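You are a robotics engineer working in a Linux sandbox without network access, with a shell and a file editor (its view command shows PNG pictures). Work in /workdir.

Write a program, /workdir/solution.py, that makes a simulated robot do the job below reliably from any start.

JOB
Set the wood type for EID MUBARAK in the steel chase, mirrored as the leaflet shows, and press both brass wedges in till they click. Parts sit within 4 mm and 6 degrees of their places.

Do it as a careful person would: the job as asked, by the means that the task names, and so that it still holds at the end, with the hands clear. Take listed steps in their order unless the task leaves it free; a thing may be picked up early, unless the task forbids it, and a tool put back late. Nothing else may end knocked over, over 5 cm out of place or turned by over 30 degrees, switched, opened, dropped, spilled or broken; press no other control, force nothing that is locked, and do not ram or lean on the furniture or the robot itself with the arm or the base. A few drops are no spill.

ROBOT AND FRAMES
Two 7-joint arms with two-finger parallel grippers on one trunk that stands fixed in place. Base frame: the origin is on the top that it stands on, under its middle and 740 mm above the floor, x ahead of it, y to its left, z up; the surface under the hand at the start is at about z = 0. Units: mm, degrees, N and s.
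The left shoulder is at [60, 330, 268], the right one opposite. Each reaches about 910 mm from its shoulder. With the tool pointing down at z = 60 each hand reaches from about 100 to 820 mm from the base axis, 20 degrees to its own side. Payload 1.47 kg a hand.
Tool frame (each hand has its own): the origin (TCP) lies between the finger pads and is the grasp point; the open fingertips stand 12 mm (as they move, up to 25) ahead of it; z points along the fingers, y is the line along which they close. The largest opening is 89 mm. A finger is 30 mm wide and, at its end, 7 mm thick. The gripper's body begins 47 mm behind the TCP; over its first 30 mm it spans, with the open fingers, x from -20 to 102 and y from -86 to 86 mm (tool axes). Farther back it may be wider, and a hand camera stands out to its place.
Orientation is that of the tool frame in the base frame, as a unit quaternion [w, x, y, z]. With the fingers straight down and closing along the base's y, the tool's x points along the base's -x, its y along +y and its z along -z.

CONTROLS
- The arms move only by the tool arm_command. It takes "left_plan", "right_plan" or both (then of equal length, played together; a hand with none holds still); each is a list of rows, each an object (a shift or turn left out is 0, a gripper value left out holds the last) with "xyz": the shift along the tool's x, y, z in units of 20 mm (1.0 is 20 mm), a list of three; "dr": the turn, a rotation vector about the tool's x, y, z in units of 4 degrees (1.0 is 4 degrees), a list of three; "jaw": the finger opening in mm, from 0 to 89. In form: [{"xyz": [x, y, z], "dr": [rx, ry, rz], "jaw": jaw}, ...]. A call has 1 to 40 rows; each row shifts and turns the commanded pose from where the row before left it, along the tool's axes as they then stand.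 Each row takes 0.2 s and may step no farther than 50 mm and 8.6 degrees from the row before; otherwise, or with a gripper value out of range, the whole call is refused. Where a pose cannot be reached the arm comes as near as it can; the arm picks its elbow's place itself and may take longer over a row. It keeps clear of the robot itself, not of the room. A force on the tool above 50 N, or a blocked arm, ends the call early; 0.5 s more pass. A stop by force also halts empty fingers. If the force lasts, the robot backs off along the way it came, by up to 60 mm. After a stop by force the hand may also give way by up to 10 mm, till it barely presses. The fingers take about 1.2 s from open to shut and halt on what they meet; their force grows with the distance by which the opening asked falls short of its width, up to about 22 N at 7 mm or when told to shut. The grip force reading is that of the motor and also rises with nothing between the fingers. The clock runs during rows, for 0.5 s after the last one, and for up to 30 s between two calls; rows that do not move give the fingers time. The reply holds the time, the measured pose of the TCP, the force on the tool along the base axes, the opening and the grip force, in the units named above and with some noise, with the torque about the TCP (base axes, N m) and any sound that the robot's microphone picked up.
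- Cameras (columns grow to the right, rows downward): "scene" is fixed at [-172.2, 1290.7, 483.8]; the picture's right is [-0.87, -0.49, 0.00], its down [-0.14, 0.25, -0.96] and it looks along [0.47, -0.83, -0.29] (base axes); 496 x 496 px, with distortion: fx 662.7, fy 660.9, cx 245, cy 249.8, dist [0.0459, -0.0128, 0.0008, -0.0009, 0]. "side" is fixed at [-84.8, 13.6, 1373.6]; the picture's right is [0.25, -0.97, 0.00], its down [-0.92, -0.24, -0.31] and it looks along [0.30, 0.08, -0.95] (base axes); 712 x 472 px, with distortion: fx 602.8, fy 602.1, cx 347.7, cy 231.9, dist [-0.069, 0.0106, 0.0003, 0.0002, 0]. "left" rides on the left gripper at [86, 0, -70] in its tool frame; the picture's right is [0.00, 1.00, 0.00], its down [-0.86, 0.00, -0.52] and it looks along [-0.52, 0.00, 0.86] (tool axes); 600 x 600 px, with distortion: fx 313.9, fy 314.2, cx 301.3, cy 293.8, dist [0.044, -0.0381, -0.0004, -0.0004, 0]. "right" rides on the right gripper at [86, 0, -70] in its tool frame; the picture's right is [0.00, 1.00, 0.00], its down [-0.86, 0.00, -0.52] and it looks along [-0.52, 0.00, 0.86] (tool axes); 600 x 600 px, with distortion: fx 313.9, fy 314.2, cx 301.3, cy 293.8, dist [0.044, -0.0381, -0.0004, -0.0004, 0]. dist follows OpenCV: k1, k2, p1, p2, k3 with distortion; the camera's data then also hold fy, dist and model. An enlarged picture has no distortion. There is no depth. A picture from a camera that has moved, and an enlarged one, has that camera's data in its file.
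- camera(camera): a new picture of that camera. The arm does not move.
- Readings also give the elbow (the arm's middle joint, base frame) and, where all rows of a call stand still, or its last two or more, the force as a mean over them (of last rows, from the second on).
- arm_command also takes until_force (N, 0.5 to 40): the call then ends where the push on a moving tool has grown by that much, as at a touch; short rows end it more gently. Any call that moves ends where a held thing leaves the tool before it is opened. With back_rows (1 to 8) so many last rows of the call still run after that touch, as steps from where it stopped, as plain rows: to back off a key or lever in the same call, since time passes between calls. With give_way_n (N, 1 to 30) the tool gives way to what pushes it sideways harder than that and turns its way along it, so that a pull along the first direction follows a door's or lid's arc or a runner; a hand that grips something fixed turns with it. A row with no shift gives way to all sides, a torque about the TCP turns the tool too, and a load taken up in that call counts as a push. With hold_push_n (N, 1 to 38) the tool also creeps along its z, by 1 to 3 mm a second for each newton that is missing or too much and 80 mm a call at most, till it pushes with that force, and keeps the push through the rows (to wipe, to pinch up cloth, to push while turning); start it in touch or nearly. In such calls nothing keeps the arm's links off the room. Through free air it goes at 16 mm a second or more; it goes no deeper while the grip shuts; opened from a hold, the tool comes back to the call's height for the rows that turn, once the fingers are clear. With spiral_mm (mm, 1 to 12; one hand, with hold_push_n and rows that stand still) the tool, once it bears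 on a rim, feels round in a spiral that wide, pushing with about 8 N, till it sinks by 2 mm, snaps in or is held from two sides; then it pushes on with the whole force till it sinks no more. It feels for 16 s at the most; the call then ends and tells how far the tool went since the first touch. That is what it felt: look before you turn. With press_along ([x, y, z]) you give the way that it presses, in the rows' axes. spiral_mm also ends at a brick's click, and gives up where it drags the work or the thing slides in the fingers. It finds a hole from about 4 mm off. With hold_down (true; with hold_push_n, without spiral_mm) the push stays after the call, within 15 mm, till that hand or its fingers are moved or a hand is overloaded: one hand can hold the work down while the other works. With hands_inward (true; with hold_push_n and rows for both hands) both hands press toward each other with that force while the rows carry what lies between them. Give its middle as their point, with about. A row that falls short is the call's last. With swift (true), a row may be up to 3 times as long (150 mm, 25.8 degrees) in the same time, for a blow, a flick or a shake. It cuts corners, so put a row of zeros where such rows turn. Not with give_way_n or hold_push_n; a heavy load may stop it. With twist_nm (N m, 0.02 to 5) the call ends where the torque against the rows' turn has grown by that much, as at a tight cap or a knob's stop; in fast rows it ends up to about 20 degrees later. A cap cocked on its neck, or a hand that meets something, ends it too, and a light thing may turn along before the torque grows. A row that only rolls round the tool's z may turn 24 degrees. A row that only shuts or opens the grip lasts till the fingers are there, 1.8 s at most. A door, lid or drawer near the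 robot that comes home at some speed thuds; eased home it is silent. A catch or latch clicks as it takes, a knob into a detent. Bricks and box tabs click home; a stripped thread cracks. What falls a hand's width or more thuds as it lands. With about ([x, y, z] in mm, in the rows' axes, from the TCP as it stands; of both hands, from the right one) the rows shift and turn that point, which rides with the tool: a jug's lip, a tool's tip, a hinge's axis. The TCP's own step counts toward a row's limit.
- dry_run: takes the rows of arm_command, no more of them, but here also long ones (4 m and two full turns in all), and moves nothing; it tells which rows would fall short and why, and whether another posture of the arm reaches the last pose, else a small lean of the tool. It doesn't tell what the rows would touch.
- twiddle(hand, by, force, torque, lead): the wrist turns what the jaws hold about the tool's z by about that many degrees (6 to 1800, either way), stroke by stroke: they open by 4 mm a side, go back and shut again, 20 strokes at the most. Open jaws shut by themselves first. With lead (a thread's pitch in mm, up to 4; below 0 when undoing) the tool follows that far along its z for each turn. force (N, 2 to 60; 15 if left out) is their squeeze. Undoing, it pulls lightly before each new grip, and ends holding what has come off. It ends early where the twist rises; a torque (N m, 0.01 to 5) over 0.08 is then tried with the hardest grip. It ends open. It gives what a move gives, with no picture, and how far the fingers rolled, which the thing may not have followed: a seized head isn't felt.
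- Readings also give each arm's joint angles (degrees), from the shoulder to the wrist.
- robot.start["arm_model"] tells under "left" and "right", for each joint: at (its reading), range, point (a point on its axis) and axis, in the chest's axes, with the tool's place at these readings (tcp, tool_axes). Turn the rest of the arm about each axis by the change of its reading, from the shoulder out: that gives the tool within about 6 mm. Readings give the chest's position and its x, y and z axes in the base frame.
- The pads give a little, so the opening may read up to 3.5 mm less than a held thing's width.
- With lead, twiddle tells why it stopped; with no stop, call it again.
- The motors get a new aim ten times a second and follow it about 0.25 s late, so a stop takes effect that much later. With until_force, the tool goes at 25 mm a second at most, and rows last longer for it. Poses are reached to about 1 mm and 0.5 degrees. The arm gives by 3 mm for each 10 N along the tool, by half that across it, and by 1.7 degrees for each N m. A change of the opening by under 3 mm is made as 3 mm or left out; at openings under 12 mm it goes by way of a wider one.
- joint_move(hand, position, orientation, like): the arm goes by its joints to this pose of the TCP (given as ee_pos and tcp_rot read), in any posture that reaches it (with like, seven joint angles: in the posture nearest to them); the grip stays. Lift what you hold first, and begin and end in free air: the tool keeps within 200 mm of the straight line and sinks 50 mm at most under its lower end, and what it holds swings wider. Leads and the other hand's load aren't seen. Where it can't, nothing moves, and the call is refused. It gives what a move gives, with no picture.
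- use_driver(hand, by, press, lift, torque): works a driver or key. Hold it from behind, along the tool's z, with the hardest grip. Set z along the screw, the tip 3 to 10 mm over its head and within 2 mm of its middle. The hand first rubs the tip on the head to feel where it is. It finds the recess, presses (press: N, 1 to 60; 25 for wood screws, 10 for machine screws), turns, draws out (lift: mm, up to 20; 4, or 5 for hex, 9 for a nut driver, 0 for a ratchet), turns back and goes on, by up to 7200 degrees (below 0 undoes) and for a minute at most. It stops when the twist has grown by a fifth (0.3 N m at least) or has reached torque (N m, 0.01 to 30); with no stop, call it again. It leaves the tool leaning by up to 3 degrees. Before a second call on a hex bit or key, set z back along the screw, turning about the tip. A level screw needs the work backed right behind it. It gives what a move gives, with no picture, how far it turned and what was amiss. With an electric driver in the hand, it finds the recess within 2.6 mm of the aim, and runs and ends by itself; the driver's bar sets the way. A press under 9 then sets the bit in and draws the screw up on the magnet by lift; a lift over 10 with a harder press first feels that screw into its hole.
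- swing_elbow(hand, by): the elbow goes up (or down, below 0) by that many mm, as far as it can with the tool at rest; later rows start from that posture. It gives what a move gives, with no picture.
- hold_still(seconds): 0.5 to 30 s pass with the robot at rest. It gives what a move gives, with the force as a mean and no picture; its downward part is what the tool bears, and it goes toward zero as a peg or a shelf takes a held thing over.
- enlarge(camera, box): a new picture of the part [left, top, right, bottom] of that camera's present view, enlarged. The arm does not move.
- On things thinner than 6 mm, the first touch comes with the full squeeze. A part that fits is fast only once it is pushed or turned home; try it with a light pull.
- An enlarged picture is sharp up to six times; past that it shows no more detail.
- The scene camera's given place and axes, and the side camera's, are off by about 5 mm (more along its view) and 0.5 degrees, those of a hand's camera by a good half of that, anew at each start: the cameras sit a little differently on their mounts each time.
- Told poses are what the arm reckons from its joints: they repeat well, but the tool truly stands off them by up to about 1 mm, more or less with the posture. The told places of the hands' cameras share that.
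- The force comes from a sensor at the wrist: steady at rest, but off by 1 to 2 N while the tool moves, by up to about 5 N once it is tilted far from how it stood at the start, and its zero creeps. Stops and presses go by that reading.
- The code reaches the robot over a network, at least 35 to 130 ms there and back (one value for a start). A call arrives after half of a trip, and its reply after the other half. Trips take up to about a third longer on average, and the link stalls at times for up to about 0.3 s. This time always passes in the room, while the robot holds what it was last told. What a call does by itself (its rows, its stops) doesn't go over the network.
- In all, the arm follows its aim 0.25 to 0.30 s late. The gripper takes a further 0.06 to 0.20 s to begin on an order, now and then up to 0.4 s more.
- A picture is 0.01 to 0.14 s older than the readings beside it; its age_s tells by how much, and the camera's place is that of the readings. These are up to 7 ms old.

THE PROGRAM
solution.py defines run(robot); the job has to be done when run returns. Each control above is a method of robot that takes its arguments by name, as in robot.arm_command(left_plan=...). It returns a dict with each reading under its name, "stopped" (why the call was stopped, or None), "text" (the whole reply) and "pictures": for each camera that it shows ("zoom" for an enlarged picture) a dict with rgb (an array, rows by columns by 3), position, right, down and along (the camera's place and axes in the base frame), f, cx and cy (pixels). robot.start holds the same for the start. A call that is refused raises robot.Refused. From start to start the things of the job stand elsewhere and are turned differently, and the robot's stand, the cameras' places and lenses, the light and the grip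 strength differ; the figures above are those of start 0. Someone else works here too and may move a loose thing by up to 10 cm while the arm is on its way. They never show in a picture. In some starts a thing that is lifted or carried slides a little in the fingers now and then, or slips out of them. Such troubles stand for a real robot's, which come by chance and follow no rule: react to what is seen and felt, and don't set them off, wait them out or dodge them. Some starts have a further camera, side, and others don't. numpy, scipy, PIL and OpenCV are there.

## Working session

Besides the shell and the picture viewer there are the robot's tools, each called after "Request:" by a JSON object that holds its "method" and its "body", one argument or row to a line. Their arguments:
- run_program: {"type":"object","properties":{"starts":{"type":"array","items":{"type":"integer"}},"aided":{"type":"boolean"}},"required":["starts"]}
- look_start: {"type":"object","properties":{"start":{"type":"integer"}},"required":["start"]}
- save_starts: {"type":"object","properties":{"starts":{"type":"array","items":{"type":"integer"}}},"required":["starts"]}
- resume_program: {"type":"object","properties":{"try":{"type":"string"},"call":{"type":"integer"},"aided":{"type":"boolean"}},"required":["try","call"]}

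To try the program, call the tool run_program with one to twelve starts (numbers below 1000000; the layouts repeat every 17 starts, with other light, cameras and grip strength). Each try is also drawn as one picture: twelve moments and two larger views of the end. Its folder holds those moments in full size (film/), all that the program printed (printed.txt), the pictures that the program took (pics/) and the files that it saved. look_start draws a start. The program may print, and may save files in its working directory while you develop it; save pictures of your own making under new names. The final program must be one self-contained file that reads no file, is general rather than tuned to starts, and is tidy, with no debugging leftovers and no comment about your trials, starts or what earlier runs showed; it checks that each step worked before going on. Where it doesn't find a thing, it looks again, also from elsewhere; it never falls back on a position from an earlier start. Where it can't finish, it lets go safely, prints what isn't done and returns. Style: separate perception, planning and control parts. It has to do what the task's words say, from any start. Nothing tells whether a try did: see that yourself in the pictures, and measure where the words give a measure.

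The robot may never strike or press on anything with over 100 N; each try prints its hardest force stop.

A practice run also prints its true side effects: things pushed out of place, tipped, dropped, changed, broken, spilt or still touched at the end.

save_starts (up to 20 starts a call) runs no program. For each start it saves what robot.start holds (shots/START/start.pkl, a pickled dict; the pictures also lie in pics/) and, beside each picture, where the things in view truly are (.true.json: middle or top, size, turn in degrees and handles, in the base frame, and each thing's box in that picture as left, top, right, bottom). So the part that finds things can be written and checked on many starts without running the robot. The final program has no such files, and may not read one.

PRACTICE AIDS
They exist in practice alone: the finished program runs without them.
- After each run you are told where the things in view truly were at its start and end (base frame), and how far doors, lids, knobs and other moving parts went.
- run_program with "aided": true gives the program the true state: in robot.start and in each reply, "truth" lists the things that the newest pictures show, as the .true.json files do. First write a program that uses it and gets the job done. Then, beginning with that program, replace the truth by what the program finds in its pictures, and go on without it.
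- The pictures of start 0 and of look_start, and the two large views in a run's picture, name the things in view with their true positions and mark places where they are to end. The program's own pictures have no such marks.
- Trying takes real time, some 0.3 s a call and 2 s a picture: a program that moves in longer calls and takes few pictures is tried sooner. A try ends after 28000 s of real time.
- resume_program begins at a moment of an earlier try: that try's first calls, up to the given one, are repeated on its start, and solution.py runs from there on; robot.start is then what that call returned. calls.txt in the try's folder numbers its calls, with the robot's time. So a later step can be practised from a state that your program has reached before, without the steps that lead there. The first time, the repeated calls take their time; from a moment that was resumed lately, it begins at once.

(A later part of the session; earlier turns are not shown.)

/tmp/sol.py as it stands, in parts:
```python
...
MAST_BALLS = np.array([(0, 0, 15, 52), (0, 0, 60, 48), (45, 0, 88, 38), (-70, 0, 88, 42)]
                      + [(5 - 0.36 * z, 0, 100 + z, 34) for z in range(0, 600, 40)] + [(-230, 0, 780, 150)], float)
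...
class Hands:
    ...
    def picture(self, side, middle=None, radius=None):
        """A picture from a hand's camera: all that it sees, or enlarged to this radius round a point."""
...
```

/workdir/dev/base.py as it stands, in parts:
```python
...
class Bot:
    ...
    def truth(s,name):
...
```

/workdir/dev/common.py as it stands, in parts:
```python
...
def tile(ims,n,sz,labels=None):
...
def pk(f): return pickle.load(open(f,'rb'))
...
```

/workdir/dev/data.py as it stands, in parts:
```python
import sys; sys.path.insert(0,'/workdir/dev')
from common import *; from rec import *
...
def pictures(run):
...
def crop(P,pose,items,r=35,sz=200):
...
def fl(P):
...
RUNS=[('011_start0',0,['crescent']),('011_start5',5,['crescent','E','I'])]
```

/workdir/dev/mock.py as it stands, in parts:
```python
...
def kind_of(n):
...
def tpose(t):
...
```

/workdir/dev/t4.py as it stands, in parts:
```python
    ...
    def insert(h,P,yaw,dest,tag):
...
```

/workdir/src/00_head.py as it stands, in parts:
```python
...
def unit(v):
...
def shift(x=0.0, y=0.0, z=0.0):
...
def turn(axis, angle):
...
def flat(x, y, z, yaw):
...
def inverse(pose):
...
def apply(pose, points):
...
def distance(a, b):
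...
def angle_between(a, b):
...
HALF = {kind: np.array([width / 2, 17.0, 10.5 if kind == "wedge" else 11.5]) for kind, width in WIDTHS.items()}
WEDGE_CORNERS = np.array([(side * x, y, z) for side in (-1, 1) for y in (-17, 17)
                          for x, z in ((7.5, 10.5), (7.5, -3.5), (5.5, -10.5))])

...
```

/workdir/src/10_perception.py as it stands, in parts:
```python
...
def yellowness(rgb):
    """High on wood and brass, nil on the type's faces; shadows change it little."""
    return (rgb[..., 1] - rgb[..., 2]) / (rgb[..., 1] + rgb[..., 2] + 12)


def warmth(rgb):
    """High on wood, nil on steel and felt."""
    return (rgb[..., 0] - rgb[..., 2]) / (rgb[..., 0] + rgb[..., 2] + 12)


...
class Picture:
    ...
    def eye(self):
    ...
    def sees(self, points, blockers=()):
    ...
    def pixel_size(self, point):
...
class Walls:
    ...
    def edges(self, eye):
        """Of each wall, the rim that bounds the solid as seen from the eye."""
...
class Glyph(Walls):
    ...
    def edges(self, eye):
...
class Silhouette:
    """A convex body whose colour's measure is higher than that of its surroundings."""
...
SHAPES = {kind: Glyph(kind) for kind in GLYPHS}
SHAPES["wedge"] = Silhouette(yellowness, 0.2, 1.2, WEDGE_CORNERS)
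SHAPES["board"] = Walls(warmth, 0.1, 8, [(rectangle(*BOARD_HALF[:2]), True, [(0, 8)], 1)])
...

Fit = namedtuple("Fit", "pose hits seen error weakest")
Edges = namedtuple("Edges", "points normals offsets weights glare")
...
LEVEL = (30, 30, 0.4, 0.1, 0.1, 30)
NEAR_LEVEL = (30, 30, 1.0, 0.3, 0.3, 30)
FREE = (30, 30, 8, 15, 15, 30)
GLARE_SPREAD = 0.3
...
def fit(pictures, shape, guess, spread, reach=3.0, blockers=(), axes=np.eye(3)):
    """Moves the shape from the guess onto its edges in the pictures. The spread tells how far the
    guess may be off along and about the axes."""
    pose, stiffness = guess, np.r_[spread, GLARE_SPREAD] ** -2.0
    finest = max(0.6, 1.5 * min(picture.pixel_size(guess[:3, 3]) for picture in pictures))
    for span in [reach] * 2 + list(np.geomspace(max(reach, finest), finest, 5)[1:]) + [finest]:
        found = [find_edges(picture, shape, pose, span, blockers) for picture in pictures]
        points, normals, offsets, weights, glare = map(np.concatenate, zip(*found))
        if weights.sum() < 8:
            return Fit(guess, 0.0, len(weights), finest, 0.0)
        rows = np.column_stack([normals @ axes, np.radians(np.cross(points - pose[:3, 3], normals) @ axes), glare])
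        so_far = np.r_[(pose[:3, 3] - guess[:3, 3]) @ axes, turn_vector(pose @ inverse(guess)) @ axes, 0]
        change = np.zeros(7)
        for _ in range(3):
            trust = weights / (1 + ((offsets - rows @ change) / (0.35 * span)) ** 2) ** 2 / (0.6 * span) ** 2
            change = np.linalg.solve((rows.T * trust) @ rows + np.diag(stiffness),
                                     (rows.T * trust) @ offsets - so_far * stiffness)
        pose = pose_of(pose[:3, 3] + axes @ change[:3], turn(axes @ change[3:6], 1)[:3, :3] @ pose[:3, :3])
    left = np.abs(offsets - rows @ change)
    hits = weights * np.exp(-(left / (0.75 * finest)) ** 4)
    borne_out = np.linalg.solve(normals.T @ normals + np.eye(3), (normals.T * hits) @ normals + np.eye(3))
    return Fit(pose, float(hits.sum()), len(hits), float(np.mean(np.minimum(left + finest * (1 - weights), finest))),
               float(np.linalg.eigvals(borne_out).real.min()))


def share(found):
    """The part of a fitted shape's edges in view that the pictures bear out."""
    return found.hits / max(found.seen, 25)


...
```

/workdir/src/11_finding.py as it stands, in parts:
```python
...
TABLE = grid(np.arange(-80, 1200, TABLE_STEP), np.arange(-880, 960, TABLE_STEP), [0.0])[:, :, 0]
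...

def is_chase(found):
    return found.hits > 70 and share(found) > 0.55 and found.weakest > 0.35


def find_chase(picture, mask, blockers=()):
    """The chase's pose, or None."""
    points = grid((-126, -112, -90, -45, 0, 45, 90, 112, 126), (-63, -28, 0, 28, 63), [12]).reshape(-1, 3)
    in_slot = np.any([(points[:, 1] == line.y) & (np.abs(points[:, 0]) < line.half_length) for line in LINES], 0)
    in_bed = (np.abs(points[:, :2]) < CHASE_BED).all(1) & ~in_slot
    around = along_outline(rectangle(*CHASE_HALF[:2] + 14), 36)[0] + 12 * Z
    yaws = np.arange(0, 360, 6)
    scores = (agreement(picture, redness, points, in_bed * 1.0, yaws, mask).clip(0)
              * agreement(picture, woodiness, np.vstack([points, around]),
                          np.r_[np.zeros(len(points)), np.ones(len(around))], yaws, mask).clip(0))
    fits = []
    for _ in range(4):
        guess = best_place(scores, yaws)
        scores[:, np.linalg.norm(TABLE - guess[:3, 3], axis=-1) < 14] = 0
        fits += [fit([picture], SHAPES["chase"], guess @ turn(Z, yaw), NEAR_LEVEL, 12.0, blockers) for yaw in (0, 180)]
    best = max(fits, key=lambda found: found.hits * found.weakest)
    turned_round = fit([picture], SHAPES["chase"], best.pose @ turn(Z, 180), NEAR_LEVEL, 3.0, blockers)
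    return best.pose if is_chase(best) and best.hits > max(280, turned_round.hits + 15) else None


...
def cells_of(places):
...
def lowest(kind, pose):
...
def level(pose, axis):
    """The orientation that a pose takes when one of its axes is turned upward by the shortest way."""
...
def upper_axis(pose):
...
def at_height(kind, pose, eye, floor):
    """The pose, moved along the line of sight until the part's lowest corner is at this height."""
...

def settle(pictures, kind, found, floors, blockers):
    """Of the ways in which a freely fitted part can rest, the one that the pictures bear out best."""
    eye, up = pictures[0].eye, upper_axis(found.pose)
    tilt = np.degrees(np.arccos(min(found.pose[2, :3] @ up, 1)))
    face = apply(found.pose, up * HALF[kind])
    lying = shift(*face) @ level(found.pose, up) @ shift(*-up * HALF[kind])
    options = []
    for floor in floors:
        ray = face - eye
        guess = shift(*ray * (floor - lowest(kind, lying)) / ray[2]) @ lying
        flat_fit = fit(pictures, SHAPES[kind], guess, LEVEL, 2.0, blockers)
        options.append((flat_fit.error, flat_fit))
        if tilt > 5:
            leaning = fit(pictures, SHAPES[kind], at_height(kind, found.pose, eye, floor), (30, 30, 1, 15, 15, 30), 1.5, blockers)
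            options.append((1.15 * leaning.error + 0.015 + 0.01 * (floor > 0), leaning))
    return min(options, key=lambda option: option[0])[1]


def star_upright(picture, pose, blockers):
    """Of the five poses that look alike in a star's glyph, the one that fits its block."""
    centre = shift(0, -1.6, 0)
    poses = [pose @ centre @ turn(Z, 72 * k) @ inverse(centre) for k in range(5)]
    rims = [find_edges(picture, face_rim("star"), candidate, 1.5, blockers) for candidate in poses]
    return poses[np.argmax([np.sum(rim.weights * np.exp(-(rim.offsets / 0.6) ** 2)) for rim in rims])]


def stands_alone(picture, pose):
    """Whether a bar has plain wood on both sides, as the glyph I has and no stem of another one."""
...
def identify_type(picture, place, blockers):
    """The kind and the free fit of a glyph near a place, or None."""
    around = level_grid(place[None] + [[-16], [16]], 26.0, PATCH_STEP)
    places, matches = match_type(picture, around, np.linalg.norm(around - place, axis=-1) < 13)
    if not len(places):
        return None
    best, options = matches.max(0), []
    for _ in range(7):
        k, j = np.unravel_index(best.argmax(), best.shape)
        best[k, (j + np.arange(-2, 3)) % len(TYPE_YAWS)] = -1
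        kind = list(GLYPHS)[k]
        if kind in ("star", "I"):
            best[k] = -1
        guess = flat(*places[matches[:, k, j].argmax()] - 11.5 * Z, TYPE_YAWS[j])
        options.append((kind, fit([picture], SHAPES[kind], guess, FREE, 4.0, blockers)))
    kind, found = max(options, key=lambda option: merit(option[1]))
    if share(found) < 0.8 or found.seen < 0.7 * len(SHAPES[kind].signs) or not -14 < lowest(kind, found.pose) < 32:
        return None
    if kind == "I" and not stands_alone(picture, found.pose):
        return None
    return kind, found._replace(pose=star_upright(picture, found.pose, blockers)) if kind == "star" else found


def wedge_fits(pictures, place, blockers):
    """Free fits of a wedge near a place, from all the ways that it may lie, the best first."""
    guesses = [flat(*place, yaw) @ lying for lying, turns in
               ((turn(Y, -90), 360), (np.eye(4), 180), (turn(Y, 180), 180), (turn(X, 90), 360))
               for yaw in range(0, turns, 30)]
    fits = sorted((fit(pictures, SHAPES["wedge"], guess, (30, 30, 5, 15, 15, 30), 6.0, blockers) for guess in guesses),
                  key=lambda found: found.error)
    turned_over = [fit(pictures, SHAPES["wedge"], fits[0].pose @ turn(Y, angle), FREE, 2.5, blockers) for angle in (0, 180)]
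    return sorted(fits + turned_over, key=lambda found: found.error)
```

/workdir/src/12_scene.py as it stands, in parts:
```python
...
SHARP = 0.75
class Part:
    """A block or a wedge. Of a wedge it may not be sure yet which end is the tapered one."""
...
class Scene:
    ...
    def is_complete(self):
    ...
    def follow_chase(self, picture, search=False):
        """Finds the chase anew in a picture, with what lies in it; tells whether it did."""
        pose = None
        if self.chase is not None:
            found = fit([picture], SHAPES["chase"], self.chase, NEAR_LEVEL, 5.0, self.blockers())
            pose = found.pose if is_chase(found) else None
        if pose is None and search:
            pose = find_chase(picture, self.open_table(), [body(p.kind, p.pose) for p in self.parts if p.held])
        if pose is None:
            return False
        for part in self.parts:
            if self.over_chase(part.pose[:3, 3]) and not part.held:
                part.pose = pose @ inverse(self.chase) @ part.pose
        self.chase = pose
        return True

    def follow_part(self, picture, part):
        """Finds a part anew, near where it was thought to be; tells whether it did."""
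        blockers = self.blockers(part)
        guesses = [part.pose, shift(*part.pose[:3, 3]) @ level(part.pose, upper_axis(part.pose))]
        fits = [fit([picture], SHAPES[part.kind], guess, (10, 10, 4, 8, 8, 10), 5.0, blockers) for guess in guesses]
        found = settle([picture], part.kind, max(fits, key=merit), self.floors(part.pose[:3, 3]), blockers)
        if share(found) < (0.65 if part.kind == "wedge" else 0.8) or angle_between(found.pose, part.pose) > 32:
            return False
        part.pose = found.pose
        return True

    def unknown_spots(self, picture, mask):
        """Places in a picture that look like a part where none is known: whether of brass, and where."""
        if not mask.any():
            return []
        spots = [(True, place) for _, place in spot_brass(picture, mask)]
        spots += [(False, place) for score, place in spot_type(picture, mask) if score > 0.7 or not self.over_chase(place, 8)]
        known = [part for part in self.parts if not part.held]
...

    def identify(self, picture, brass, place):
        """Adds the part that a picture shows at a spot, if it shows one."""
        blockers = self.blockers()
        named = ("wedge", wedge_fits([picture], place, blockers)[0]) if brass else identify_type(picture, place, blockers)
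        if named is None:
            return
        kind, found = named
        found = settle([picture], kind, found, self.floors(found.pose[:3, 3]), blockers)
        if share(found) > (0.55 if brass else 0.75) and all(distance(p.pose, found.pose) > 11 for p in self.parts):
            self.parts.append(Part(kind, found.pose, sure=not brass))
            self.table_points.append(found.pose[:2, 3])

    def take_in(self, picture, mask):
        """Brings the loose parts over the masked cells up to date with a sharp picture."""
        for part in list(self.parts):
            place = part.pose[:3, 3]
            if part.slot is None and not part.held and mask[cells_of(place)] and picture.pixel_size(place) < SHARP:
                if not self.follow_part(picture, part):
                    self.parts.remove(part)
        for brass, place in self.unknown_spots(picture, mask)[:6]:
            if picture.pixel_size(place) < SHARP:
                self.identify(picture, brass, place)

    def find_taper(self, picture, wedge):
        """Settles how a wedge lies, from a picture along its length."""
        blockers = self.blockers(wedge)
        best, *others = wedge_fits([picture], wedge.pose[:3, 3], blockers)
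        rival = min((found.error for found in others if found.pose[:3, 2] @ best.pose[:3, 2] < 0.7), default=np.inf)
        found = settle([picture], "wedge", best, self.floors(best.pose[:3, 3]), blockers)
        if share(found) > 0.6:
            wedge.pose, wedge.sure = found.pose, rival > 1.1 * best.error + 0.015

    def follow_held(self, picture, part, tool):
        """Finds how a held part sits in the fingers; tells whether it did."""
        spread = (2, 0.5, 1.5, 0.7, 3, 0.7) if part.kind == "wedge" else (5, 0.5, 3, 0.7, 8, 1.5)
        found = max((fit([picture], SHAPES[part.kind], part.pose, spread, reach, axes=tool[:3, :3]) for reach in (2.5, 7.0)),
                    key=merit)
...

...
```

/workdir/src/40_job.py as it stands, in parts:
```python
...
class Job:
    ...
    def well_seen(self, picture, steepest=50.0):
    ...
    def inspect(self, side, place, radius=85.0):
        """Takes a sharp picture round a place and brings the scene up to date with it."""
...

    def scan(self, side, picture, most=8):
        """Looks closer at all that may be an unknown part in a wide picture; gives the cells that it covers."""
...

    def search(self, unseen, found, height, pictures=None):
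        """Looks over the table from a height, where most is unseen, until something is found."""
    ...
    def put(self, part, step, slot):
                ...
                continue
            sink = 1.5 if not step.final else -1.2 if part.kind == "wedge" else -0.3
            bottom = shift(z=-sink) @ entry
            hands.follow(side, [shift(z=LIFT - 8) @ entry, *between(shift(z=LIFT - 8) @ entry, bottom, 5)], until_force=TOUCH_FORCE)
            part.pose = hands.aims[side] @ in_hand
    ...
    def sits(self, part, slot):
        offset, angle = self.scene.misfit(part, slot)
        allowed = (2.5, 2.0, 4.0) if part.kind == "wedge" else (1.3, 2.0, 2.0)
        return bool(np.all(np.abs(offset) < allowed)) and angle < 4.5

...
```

```bash
cd /workdir && cat > dev/ed.py <<'EOF'
def rep(p,*pairs):
    p='/workdir/src/'+p if '/' not in p else p; s=open(p).read()
    for a,b in zip(pairs[::2],pairs[1::2]):
        if isinstance(a,tuple):
            i=s.index(a[0]); j=s.index(a[1],i+1) if a[1] else len(s); s=s[:i]+b+s[j:]
        else:
            assert s.count(a)==1,(s.count(a),a); s=s.replace(a,b)
    open(p,'w').write(s)
EOF
cat > /tmp/x.py <<'EOF'
import sys; sys.path.insert(0,'/workdir/dev')
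from ed import rep
rep('00_head.py',"""for y in (-17, 17)
                          for x, z in ((7.5, 10.5), (7.5, -3.5), (5.5, -10.5))])""","""for y in (-16.7, 16.7)
                          for x, z in ((7.3, 10.2), (7.3, -2.7), (4.7, -10.2))])""")
rep('10_perception.py','''def warmth(rgb):''','''def brassiness(rgb):
    """High on brass, also where it shines white."""
    return yellowness(rgb) + 0.006 * np.maximum(rgb[..., :2].min(-1) - 215, 0)


def warmth(rgb):''',
'''    """High on wood and brass, nil on the type's faces; shadows change it little."""\n''','',
'Silhouette(yellowness, 0.2','Silhouette(brassiness, 0.2',
'"pose hits seen error weakest")','"pose hits seen error weakest firmness")',
'return Fit(guess, 0.0, len(weights), finest, 0.0)','return Fit(guess, 0.0, len(weights), finest, 0.0, 0.0)',
("    borne_out = ","\n\ndef share"),'''    grip = (normals[:, :2].T * hits) @ normals[:, :2]
    borne_out = np.linalg.solve(normals[:, :2].T @ normals[:, :2] + np.eye(2), grip + np.eye(2))
    return Fit(pose, float(hits.sum()), len(hits), float(np.mean(np.minimum(left + finest * (1 - weights), finest))),
               float(np.linalg.eigvals(borne_out).real.min()), float(np.linalg.eigvalsh(grip)[0]))
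''')
rep('11_finding.py',
("def settle(","def star_upright"),'''def settle(picture, kind, found, floors, blockers):
    """Of the ways in which a freely fitted part can rest, the one that the picture bears out best.
    Its error is raised where that way is an unusual one."""
    up = upper_axis(found.pose)
    face = apply(found.pose, up * HALF[kind])
    lying = shift(*face) @ level(found.pose, up) @ shift(*-up * HALF[kind])
    ray, options = face - picture.eye, []
    for floor in floors:
        guess = shift(*ray * (floor - lowest(kind, lying)) / ray[2]) @ lying
        options.append(fit([picture], SHAPES[kind], guess, LEVEL, 2.0, blockers))
        if angle_between(lying, found.pose) > 5:
            guess = at_height(kind, found.pose, picture.eye, floor)
            leaning = fit([picture], SHAPES[kind], guess, LEANING, 1.5, blockers)
            options.append(leaning._replace(error=1.2 * leaning.error + 0.02 + 0.02 * (floor > 0)
                                            + 0.02 * max(abs(lowest(kind, leaning.pose) - floor) - 1, 0)))
    return min(options, key=lambda option: option.error)


''',
("def wedge_fits(",None),'''def wedge_fits(picture, place, floors, blockers):
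    """Fits of a wedge near a place, one for each way that it may rest, the best first."""
    ways = (turn(Y, -90), 360), (np.eye(4), 180), (turn(Y, 180), 180), (turn(X, 90), 360)
    fits = [fit([picture], SHAPES["wedge"], flat(*place, yaw) @ way, (30, 30, 5, 15, 15, 30), 6.0, blockers)
            for way, turns in ways for yaw in range(0, turns, 30)]
    distinct = []
    for found in sorted(fits, key=lambda found: found.error):
        if len(distinct) < 4 and all(found.pose[:3, 2] @ other.pose[:3, 2] < 0.9 for other in distinct):
            distinct.append(found)
    distinct.append(fit([picture], SHAPES["wedge"], distinct[0].pose @ turn(Y, 180), FREE, 2.5, blockers))
    return sorted((settle(picture, "wedge", found, floors, blockers) for found in distinct),
                  key=lambda found: found.error)


def is_clear_cut(fits):
    """Whether the best fit of a wedge leaves no doubt about its tapered end."""
    best = fits[0]
    return share(best) > 0.8 and all(other.error > 1.4 * best.error + 0.04 for other in fits
                                     if other.pose[:3, 2] @ best.pose[:3, 2] < 0.7)
''',
"""    return best.pose if is_chase(best) and best.hits > max(280, turned_round.hits + 15) else None""",
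"""    is_sure = is_chase(best) and best.firmness > FIRM and best.hits > max(280, turned_round.hits + 15)
    return best.pose if is_sure else None""",
'''def is_chase(found):''','''FIRM = 5.0


def is_chase(found):''')
rep('10_perception.py','FREE = (30','LEANING = (30, 30, 1.0, 15, 15, 30)\nFREE = (30')
rep('12_scene.py',
"""            found = fit([picture], SHAPES["chase"], self.chase, NEAR_LEVEL, 5.0, self.blockers())
            pose = found.pose if is_chase(found) else None
""","""            found = fit([picture], SHAPES["chase"], self.chase, (2, 30, 1, 0.3, 0.3, 30), 5.0, self.blockers(),
                        self.chase[:3, :3])
            unmoved = distance(found.pose, self.chase) < 4 and angle_between(found.pose, self.chase) < 1.5
            pose = found.pose if is_chase(found) and (unmoved or found.firmness > FIRM) else None
""",
("    def follow_part(","    def unknown_spots"),'''    def follow_part(self, picture, part):
        """Finds a part anew, near where it was thought to be; tells whether it did."""
        blockers, shape = self.blockers(part), SHAPES[part.kind]
        guesses = [part.pose, shift(*part.pose[:3, 3]) @ level(part.pose, upper_axis(part.pose))]
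        fits = [fit([picture], shape, guess, (10, 10, 4, 8, 8, 10), 5.0, blockers) for guess in guesses]
        found = settle(picture, part.kind, max(fits, key=merit), self.floors(part.pose[:3, 3]), blockers)
        if share(found) < (0.6 if part.kind == "wedge" else 0.8) or angle_between(found.pose, part.pose) > 32:
            return False
        part.pose = found.pose
        return True

    def is_in_view(self, picture, part):
        points = apply(part.pose, SHAPES[part.kind].edges(apply(inverse(part.pose), picture.eye))[0])
        return len(points) > 30 and picture.sees(points, self.blockers(part)).mean() > 0.7

''',
("    def identify(","    def follow_held"),'''    def identify(self, picture, brass, place):
        """Adds the part that a picture shows at a spot, if it shows one."""
        blockers, floors = self.blockers(), self.floors(place)
        if brass:
            fits = wedge_fits(picture, place, floors, blockers)
            part, certain = Part("wedge", fits[0].pose, is_clear_cut(fits)), share(fits[0]) > 0.55
        else:
            kind, found = identify_type(picture, place, blockers)
            if kind is None:
                return None
            found = settle(picture, kind, found, floors, blockers)
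            part, certain = Part(kind, found.pose), share(found) > 0.8
        if not certain or any(distance(other.pose, part.pose) < 11 for other in self.parts):
            return None
        self.parts.append(part)
        self.table_points.append(part.pose[:2, 3])
        return part

    def take_in(self, picture, mask):
        """Brings the loose parts over the masked cells up to date with a sharp picture."""
        for part in list(self.parts):
            place = part.pose[:3, 3]
            if part.slot is None and not part.held and mask[cells_of(place)] and picture.pixel_size(place) < SHARP:
                if self.is_in_view(picture, part) and not self.follow_part(picture, part):
                    self.parts.remove(part)
        for brass, place in self.unknown_spots(picture, mask)[:6]:
            if picture.pixel_size(place) < SHARP:
                self.identify(picture, brass, place)

    def find_taper(self, picture, wedge):
        """Settles how a wedge lies, from a picture along its length."""
        fits = wedge_fits(picture, wedge.pose[:3, 3], self.floors(wedge.pose[:3, 3]), self.blockers(wedge))
        if share(fits[0]) > 0.6:
            wedge.pose, wedge.sure = fits[0].pose, is_clear_cut(fits)

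''')
rep('11_finding.py','''    """The kind and the free fit of a glyph near a place, or None."""''','''    """The kind and the free fit of a glyph near a place; both are None where there is none."""''',
"""    if not len(places):
        return None
""","""    if not len(places):
        return None, None
""",
("    if share(found) < 0.8 or found.seen","    return kind, found._replace"),"""    if share(found) < 0.85 or found.seen < 0.55 * len(SHAPES[kind].signs) or not -8 < lowest(kind, found.pose) < 32:
        return None, None
    if kind == "I" and not stands_alone(picture, found.pose):
        return None, None
""")
rep('40_job.py',("    def scan(","    def search("),'''    def scan(self, side, picture):
        """Looks closer at what may be unknown parts in a wide picture; gives the cells that it covers."""
        scene, mask = self.scene, self.well_seen(picture)
        scene.follow_chase(picture, search=True)
        left, misses = mask.copy(), 0
        while misses < 2 and not scene.is_complete():
            spots = scene.unknown_spots(picture, left)
            if not spots:
                break
            count, place = len(scene.parts), spots[0][1]
            self.inspect(side, place)
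            left &= np.linalg.norm((TABLE - place)[..., :2], axis=-1) > 30
            misses += len(scene.parts) <= count
        return mask

''',
"sink = 1.5 if not step.final else -1.2 if part.kind == \"wedge\" else -0.3","sink = 1.0 if not step.final else -1.2 if part.kind == \"wedge\" else -0.8",
"entry, bottom, 5)]","entry, bottom, 3)]",
"""        allowed = (2.5, 2.0, 4.0) if part.kind == "wedge" else (1.3, 2.0, 2.0)
        return bool(np.all(np.abs(offset) < allowed)) and angle < 4.5""",
"""        allowed = (2.8, 2.0, 4.0) if part.kind == "wedge" else (2.3, 2.0, 2.0)
        return bool(np.all(np.abs(offset - 0.5 * X * (part.kind != "wedge")) < allowed)) and angle < 4.5""")
EOF
python3 /tmp/x.py && cat > dev/e8.py <<'EOF'
from data import *
import collections
ims=[];labs=[]; C=collections.Counter(); LEAF=pk('dev/leafs.pkl'); t0=time.time()
for run,L,skip in RUNS:
    T=[(kind_of(t['name']),tpose(t),t['tilt']) for t in truth(L) if kind_of(t['name']) in HALF]; eyes=[]
    for P in pictures(run):
        if any(np.abs(P.pose-e[0]).max()<12 and np.abs(P.centre-e[1]).max()<100 for e in eyes) or 20<P.open<36: continue
        eyes.append((P.pose,P.centre)); P=fl(P); sc=Scene(); sc.leaflet=LEAF[L]; sc.chase=[tpose(t) for t in truth(L) if kind_of(t['name'])=='chase'][0]
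        mask=sc.well_seen(P,MAST_BALLS,62); sc.take_in(P,mask); sc.take_in(P,mask)
        for q in sc.parts:
            k,p,tilt=min(T,key=lambda t:distance(t[1],q.pose)); d=distance(p,q.pose); a=min(angle_between(p@turn(Z,z),q.pose) for z in((0,180) if k in('I','wedge') else(0,)))
            if q.kind in skip and d>6: continue
            ok=k==q.kind and d<5.5 and (a<5 or tilt not in(0,90) and abs(np.degrees(np.arccos(q.pose[2,2]))-tilt)<5 or not q.sure); C['ok' if ok else 'bad',q.kind=='wedge',q.sure]+=1
            if not ok: print(L,P.n,'BAD',q.kind,q.sure,k,'%.1f %.0f'%(d,a),(q.pose-p)[:3,3],tilt); ims.append(crop(P,q.pose,[(SHAPES[q.kind],q.pose,(255,0,0))])); labs.append('bad %d %d'%(L,P.n))
        for k,p,tilt in T:
            if mask[cells_of(p[:3,3])] and P.pixel_size(p[:3,3])<SHARP and not(k in skip and P.n>33) and all(distance(p,q.pose)>15 for q in sc.parts):
                C['miss',k=='wedge']+=1; print(L,P.n,'miss',k,'px %.2f'%P.pixel_size(p[:3,3]),'ang %.0f'%np.degrees(np.arccos(-unit(p[:3,3]-P.eye)[2]))); ims.append(crop(P,p,[])); labs.append('miss %d %d'%(L,P.n))
print(C,time.time()-t0)
if ims: wr('/tmp/a.png',tile(ims[:24],6,200,labs))
EOF
python3 dev/e8.py
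```

```text
0 3 BAD I True crescent 64.1 23 [43.61 46.93 -0.01] 0
0 5 BAD star True star 10.1 0 [ 5.63  2.42 -7.98] 0
0 105 miss B px 0.48 ang 50
0 109 BAD I True R 91.1 152 [-84.95  32.46   5.  ] 0
0 110 BAD I True R 91.8 152 [-86.67  29.83   5.01] 0
0 161 BAD I True B 124.3 2 [ 34.08 118.63  15.  ] 0
0 161 BAD I True R 91.9 152 [-87.21  24.79  15.02] 0
5 7 BAD wedge False wedge 16.7 75 [-1.29 -4.84 15.9 ] 90
5 7 miss wedge px 0.28 ang 17
5 21 BAD wedge False wedge 7.9 115 [0.44 0.81 7.84] 90
5 182 miss K px 0.50 ang 52
5 295 miss wedge px 0.30 ang 13
5 299 BAD A True A 8.8 0 [ 1.56 -3.58  7.93] 0
5 325 BAD wedge False wedge 7.5 72 [-1.72  1.51  7.13] 90
5 326 BAD wedge False wedge 7.9 77 [-1.52  1.9   7.56] 90
5 342 BAD wedge False wedge 6.0 105 [2.01 0.29 5.65] 90
Counter({('ok', False, True): 97, ('ok', True, False): 15, ('ok', True, True): 14, ('bad', False, True): 7, ('bad', True, False): 5, ('miss', False): 2, ('miss', True): 2}) 79.02792859077454
```

```bash
cd /workdir && ls && wc -l src/*.py && cat src/00_head.py
```

```text
dev
lib_dev.py
pics
runs
shots
solution.py
src
start0
  170 src/00_head.py
  267 src/10_perception.py
  295 src/11_finding.py
  165 src/12_scene.py
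  168 src/20_arm.py
  157 src/21_space.py
  242 src/22_steps.py
  101 src/30_control.py
  386 src/40_job.py
 1951 total
"""Sets the mirrored wood type for EID MUBARAK in the chase and locks both lines with the wedges.

The file has five parts: the shapes of the things, perception, planning, control and the job.
Units are mm, degrees, N and s. A pose is a 4 x 4 matrix, in the base frame unless said otherwise.
"""
import copy
import heapq
import itertools
from collections import namedtuple

import cv2
import numpy as np
from scipy.spatial import Delaunay
from scipy.spatial.transform import Rotation

# ======================================================================================
# Geometry, and the shapes of the things
# ======================================================================================

X, Y, Z = np.eye(3)
Box = namedtuple("Box", "pose half")


def unit(v):
    return v / np.maximum(np.linalg.norm(v, axis=-1, keepdims=True), 1e-9)


def dot(a, b):
    return np.sum(a * b, -1)


def swing(axis, a, b):
    """The angle about an axis that takes a to b."""
    return np.degrees(np.arctan2(dot(axis, np.cross(a, b)), dot(a, b) - dot(a, axis) * dot(b, axis)))


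def pose_of(place=(0, 0, 0), axes=np.eye(3)):
    pose = np.eye(4)
    pose[:3, :3], pose[:3, 3] = axes, place
    return pose


def shift(x=0.0, y=0.0, z=0.0):
    return pose_of((x, y, z))


def turn(axis, angle):
    return pose_of(axes=Rotation.from_rotvec(np.multiply(axis, angle), degrees=True).as_matrix())


def flat(x, y, z, yaw):
    return shift(x, y, z) @ turn(Z, yaw)


def inverse(pose):
    return pose_of(-pose[:3, :3].T @ pose[:3, 3], pose[:3, :3].T)


def apply(pose, points):
    return np.asarray(points) @ pose[:3, :3].T + pose[:3, 3]


def turn_vector(axes):
    return Rotation.from_matrix(axes[..., :3, :3]).as_rotvec(degrees=True)


def distance(a, b):
    return float(np.linalg.norm(a[:3, 3] - b[:3, 3]))


def angle_between(a, b):
    return float(np.linalg.norm(turn_vector(a[:3, :3].T @ b[:3, :3])))


def yaw_of(pose):
    return float(np.degrees(np.arctan2(pose[1, 0], pose[0, 0])))


def grid(*axes):
    return np.stack(np.meshgrid(*axes, indexing="ij"), -1).astype(float)


def corners(box):
    return apply(box.pose, grid(*[(-1, 1)] * 3).reshape(-1, 3) * box.half)


def box_distance(box, points):
    """Distance of points from a box; below zero inside it."""
    over = np.abs((points - box.pose[:3, 3]) @ box.pose[:3, :3]) - box.half
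    return np.linalg.norm(np.maximum(over, 0), axis=-1) + np.minimum(over.max(-1), 0)


def rectangle(half_x, half_y, y=0.0):
    return [(half_x, y - half_y), (half_x, y + half_y), (-half_x, y + half_y), (-half_x, y - half_y)]


def arc(x, radius, start, end):
    return [(x + radius * np.cos(a), radius * np.sin(a)) for a in np.radians(np.linspace(start, end, 21))]


def mirror_x(half):
    return half + [(-x, y) for x, y in half[::-1] if x]


def mirror_y(half):
    return half + [(x, -y) for x, y in half[::-1] if y]


# The raised faces of the type as they are to be seen from above: an outline, then its holes.
GLYPHS = {
    "crescent": [arc(-1.8, 14.6, -129, 129) + arc(-8.1, 11.6, 104, -104)[1:-1]],
    "star": [mirror_x([(0, 13.9), (4.2, 4.2), (14.7, 3.1), (6.8, -3.8), (9.1, -14.1), (0, -8.7)])],
    "E": [[(-9.5, 15), (9.5, 15), (9.5, -15), (-9.5, -15), (-9.5, -9.8), (4.3, -9.8), (4.3, -2), (-5.3, -2),
           (-5.3, 3.2), (4.3, 3.2), (4.3, 9.8), (-9.5, 9.8)]],
    "I": [rectangle(2.6, 15)],
    "D": [mirror_y([(11.5, 15), (-1.3, 15), (-5.3, 13.8), (-8.8, 10.2), (-10.9, 5.3), (-11.5, 0)]),
          mirror_y([(6.3, 9.8), (-0.3, 9.8), (-2.3, 9.3), (-4.4, 7.2), (-5.7, 4), (-6.3, 0)])],
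    "M": [mirror_x([(0, -1.3), (10.9, 15), (16, 15), (16, -15), (10.8, -15), (10.8, 5), (0, -10.9)])],
    "U": [mirror_x([(0, -9.8), (3.2, -9), (5, -7.7), (6.5, -5.7), (7.1, -3.2), (7.1, 15), (12.3, 15),
                    (12.3, -3.9), (11.4, -8.1), (8.5, -12), (4.7, -14.2), (0, -15)])],
    "B": [[(10.7, 15), (1, 15), (-2.6, 14.4), (-5.8, 12.6), (-8.1, 9.8), (-8.8, 6.1), (-8.1, 3.3), (-6.9, 1.5),
           (-8.1, 0.4), (-10.2, -2.8), (-10.7, -6.1), (-10, -9.5), (-7.6, -12.5), (-4.2, -14.4), (0.4, -15),
           (10.7, -15)],
          [(5.5, -1.9), (5.5, -9.8), (-0.4, -9.8), (-2.8, -9.3), (-5.1, -7.2), (-5.4, -5.5), (-4, -3), (-0.8, -1.8)],
          [(5.5, 9.8), (5.5, 3.4), (1.3, 3.3), (-2.3, 4.5), (-3.4, 6.4), (-2.1, 8.8), (1.3, 9.8)]],
    "A": [mirror_x([(3.1, 15), (13.5, -13), (13.5, -15), (8.7, -15), (6.1, -8.6)]), mirror_x([(0, 8), (4.2, -3.3)])],
    "R": [[(11.3, 15), (-0.1, 15), (-3.5, 14.4), (-6.8, 12.6), (-9.2, 9.7), (-10.2, 5.6), (-9.4, 2.4), (-6.9, -0.9),
           (-3.8, -3.1), (-11.2, -12.6), (-11.2, -15), (-6.3, -15), (2.7, -3.5), (6, -3.5), (6, -15), (11.3, -15)],
          [(6, 9.8), (6, 1.8), (0.2, 1.8), (-2.4, 2.5), (-4.6, 4.7), (-4.8, 6.1), (-3.4, 8.5), (0.2, 9.8)]],
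    "K": [[(-11.6, 15), (-12.7, 13.5), (-0.8, 1.9), (-12.7, -12.5), (-12.7, -15), (-7.7, -15), (3.3, -2.1),
           (7.6, -5.9), (7.6, -15), (12.8, -15), (12.8, 15), (7.6, 15), (7.6, 1.8), (-6.7, 15)]],
}
RELIEF = 2.0
WIDTHS = {"crescent": 31.0, "E": 22.0, "I": 13.0, "D": 26.0, "star": 33.0, "M": 34.7, "U": 27.5, "B": 24.5,
          "A": 30.0, "R": 25.0, "K": 28.4, "wedge": 15.0}
HALF = {kind: np.array([width / 2, 17.0, 10.5 if kind == "wedge" else 11.5]) for kind, width in WIDTHS.items()}
WEDGE_CORNERS = np.array([(side * x, y, z) for side in (-1, 1) for y in (-16.7, 16.7)
                          for x, z in ((7.3, 10.2), (7.3, -2.7), (4.7, -10.2))])

# The chase's frame lies on the table under its middle; x runs along the lines, toward their beginning.
CHASE_HALF = np.array([130.0, 68.0, 7.5])
CHASE_BED = (118.6, 56.3)
CHASE_FLOOR, CHASE_TOP = 5.0, 15.0
SLOT_HALF_WIDTH, CHAMFER = 17.6, 1.0
Line = namedtuple("Line", "y half_length kinds")
LINES = (Line(28.0, 71.1, ("crescent", "E", "I", "D", "star", "wedge")),
         Line(-28.0, 109.2, ("M", "U", "B", "A", "R", "A", "K", "wedge")))

Slot = namedtuple("Slot", "kind line pose")


def slots_of(line):
    """The places of a line's parts in the chase's frame, from its beginning on."""
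    widths = np.array([WIDTHS[kind] for kind in line.kinds])
    gap = (2 * line.half_length - widths.sum()) / (len(widths) + 1)
    middles = line.half_length - np.cumsum(widths + gap) + widths / 2
    return [Slot(kind, line, shift(x, line.y, CHASE_FLOOR + HALF[kind][2])) for kind, x in zip(line.kinds, middles)]


SLOTS = [slot for line in LINES for slot in slots_of(line)]

BOARD_HALF = np.array([130.0, 67.5, 4.0])

# The leaflet's frame lies at the middle of its foot; the sheet leans back toward y.
LEAFLET_SIZE, LEAFLET_LEAN = (420.0, 310.0), 30.0
# Its print: left, right, bottom, top, and the brightness against the paper's.
LEAFLET_PRINT = ((-185, 185, 282, 300, 0.65), (-188, -82, 196, 245, 0.3), (-58, 62, 22, 88, 0.3),
                 (75, 195, 19, 83, 0.3), (-66, 50, 192, 238, 0.55), (78, 200, 190, 238, 0.55),
                 (-172, -67, 98, 146, 0.55), (-66, 32, 110, 163, 0.55), (82, 188, 107, 162, 0.55),
                 (-150, -67, 15, 82, 0.55))
```

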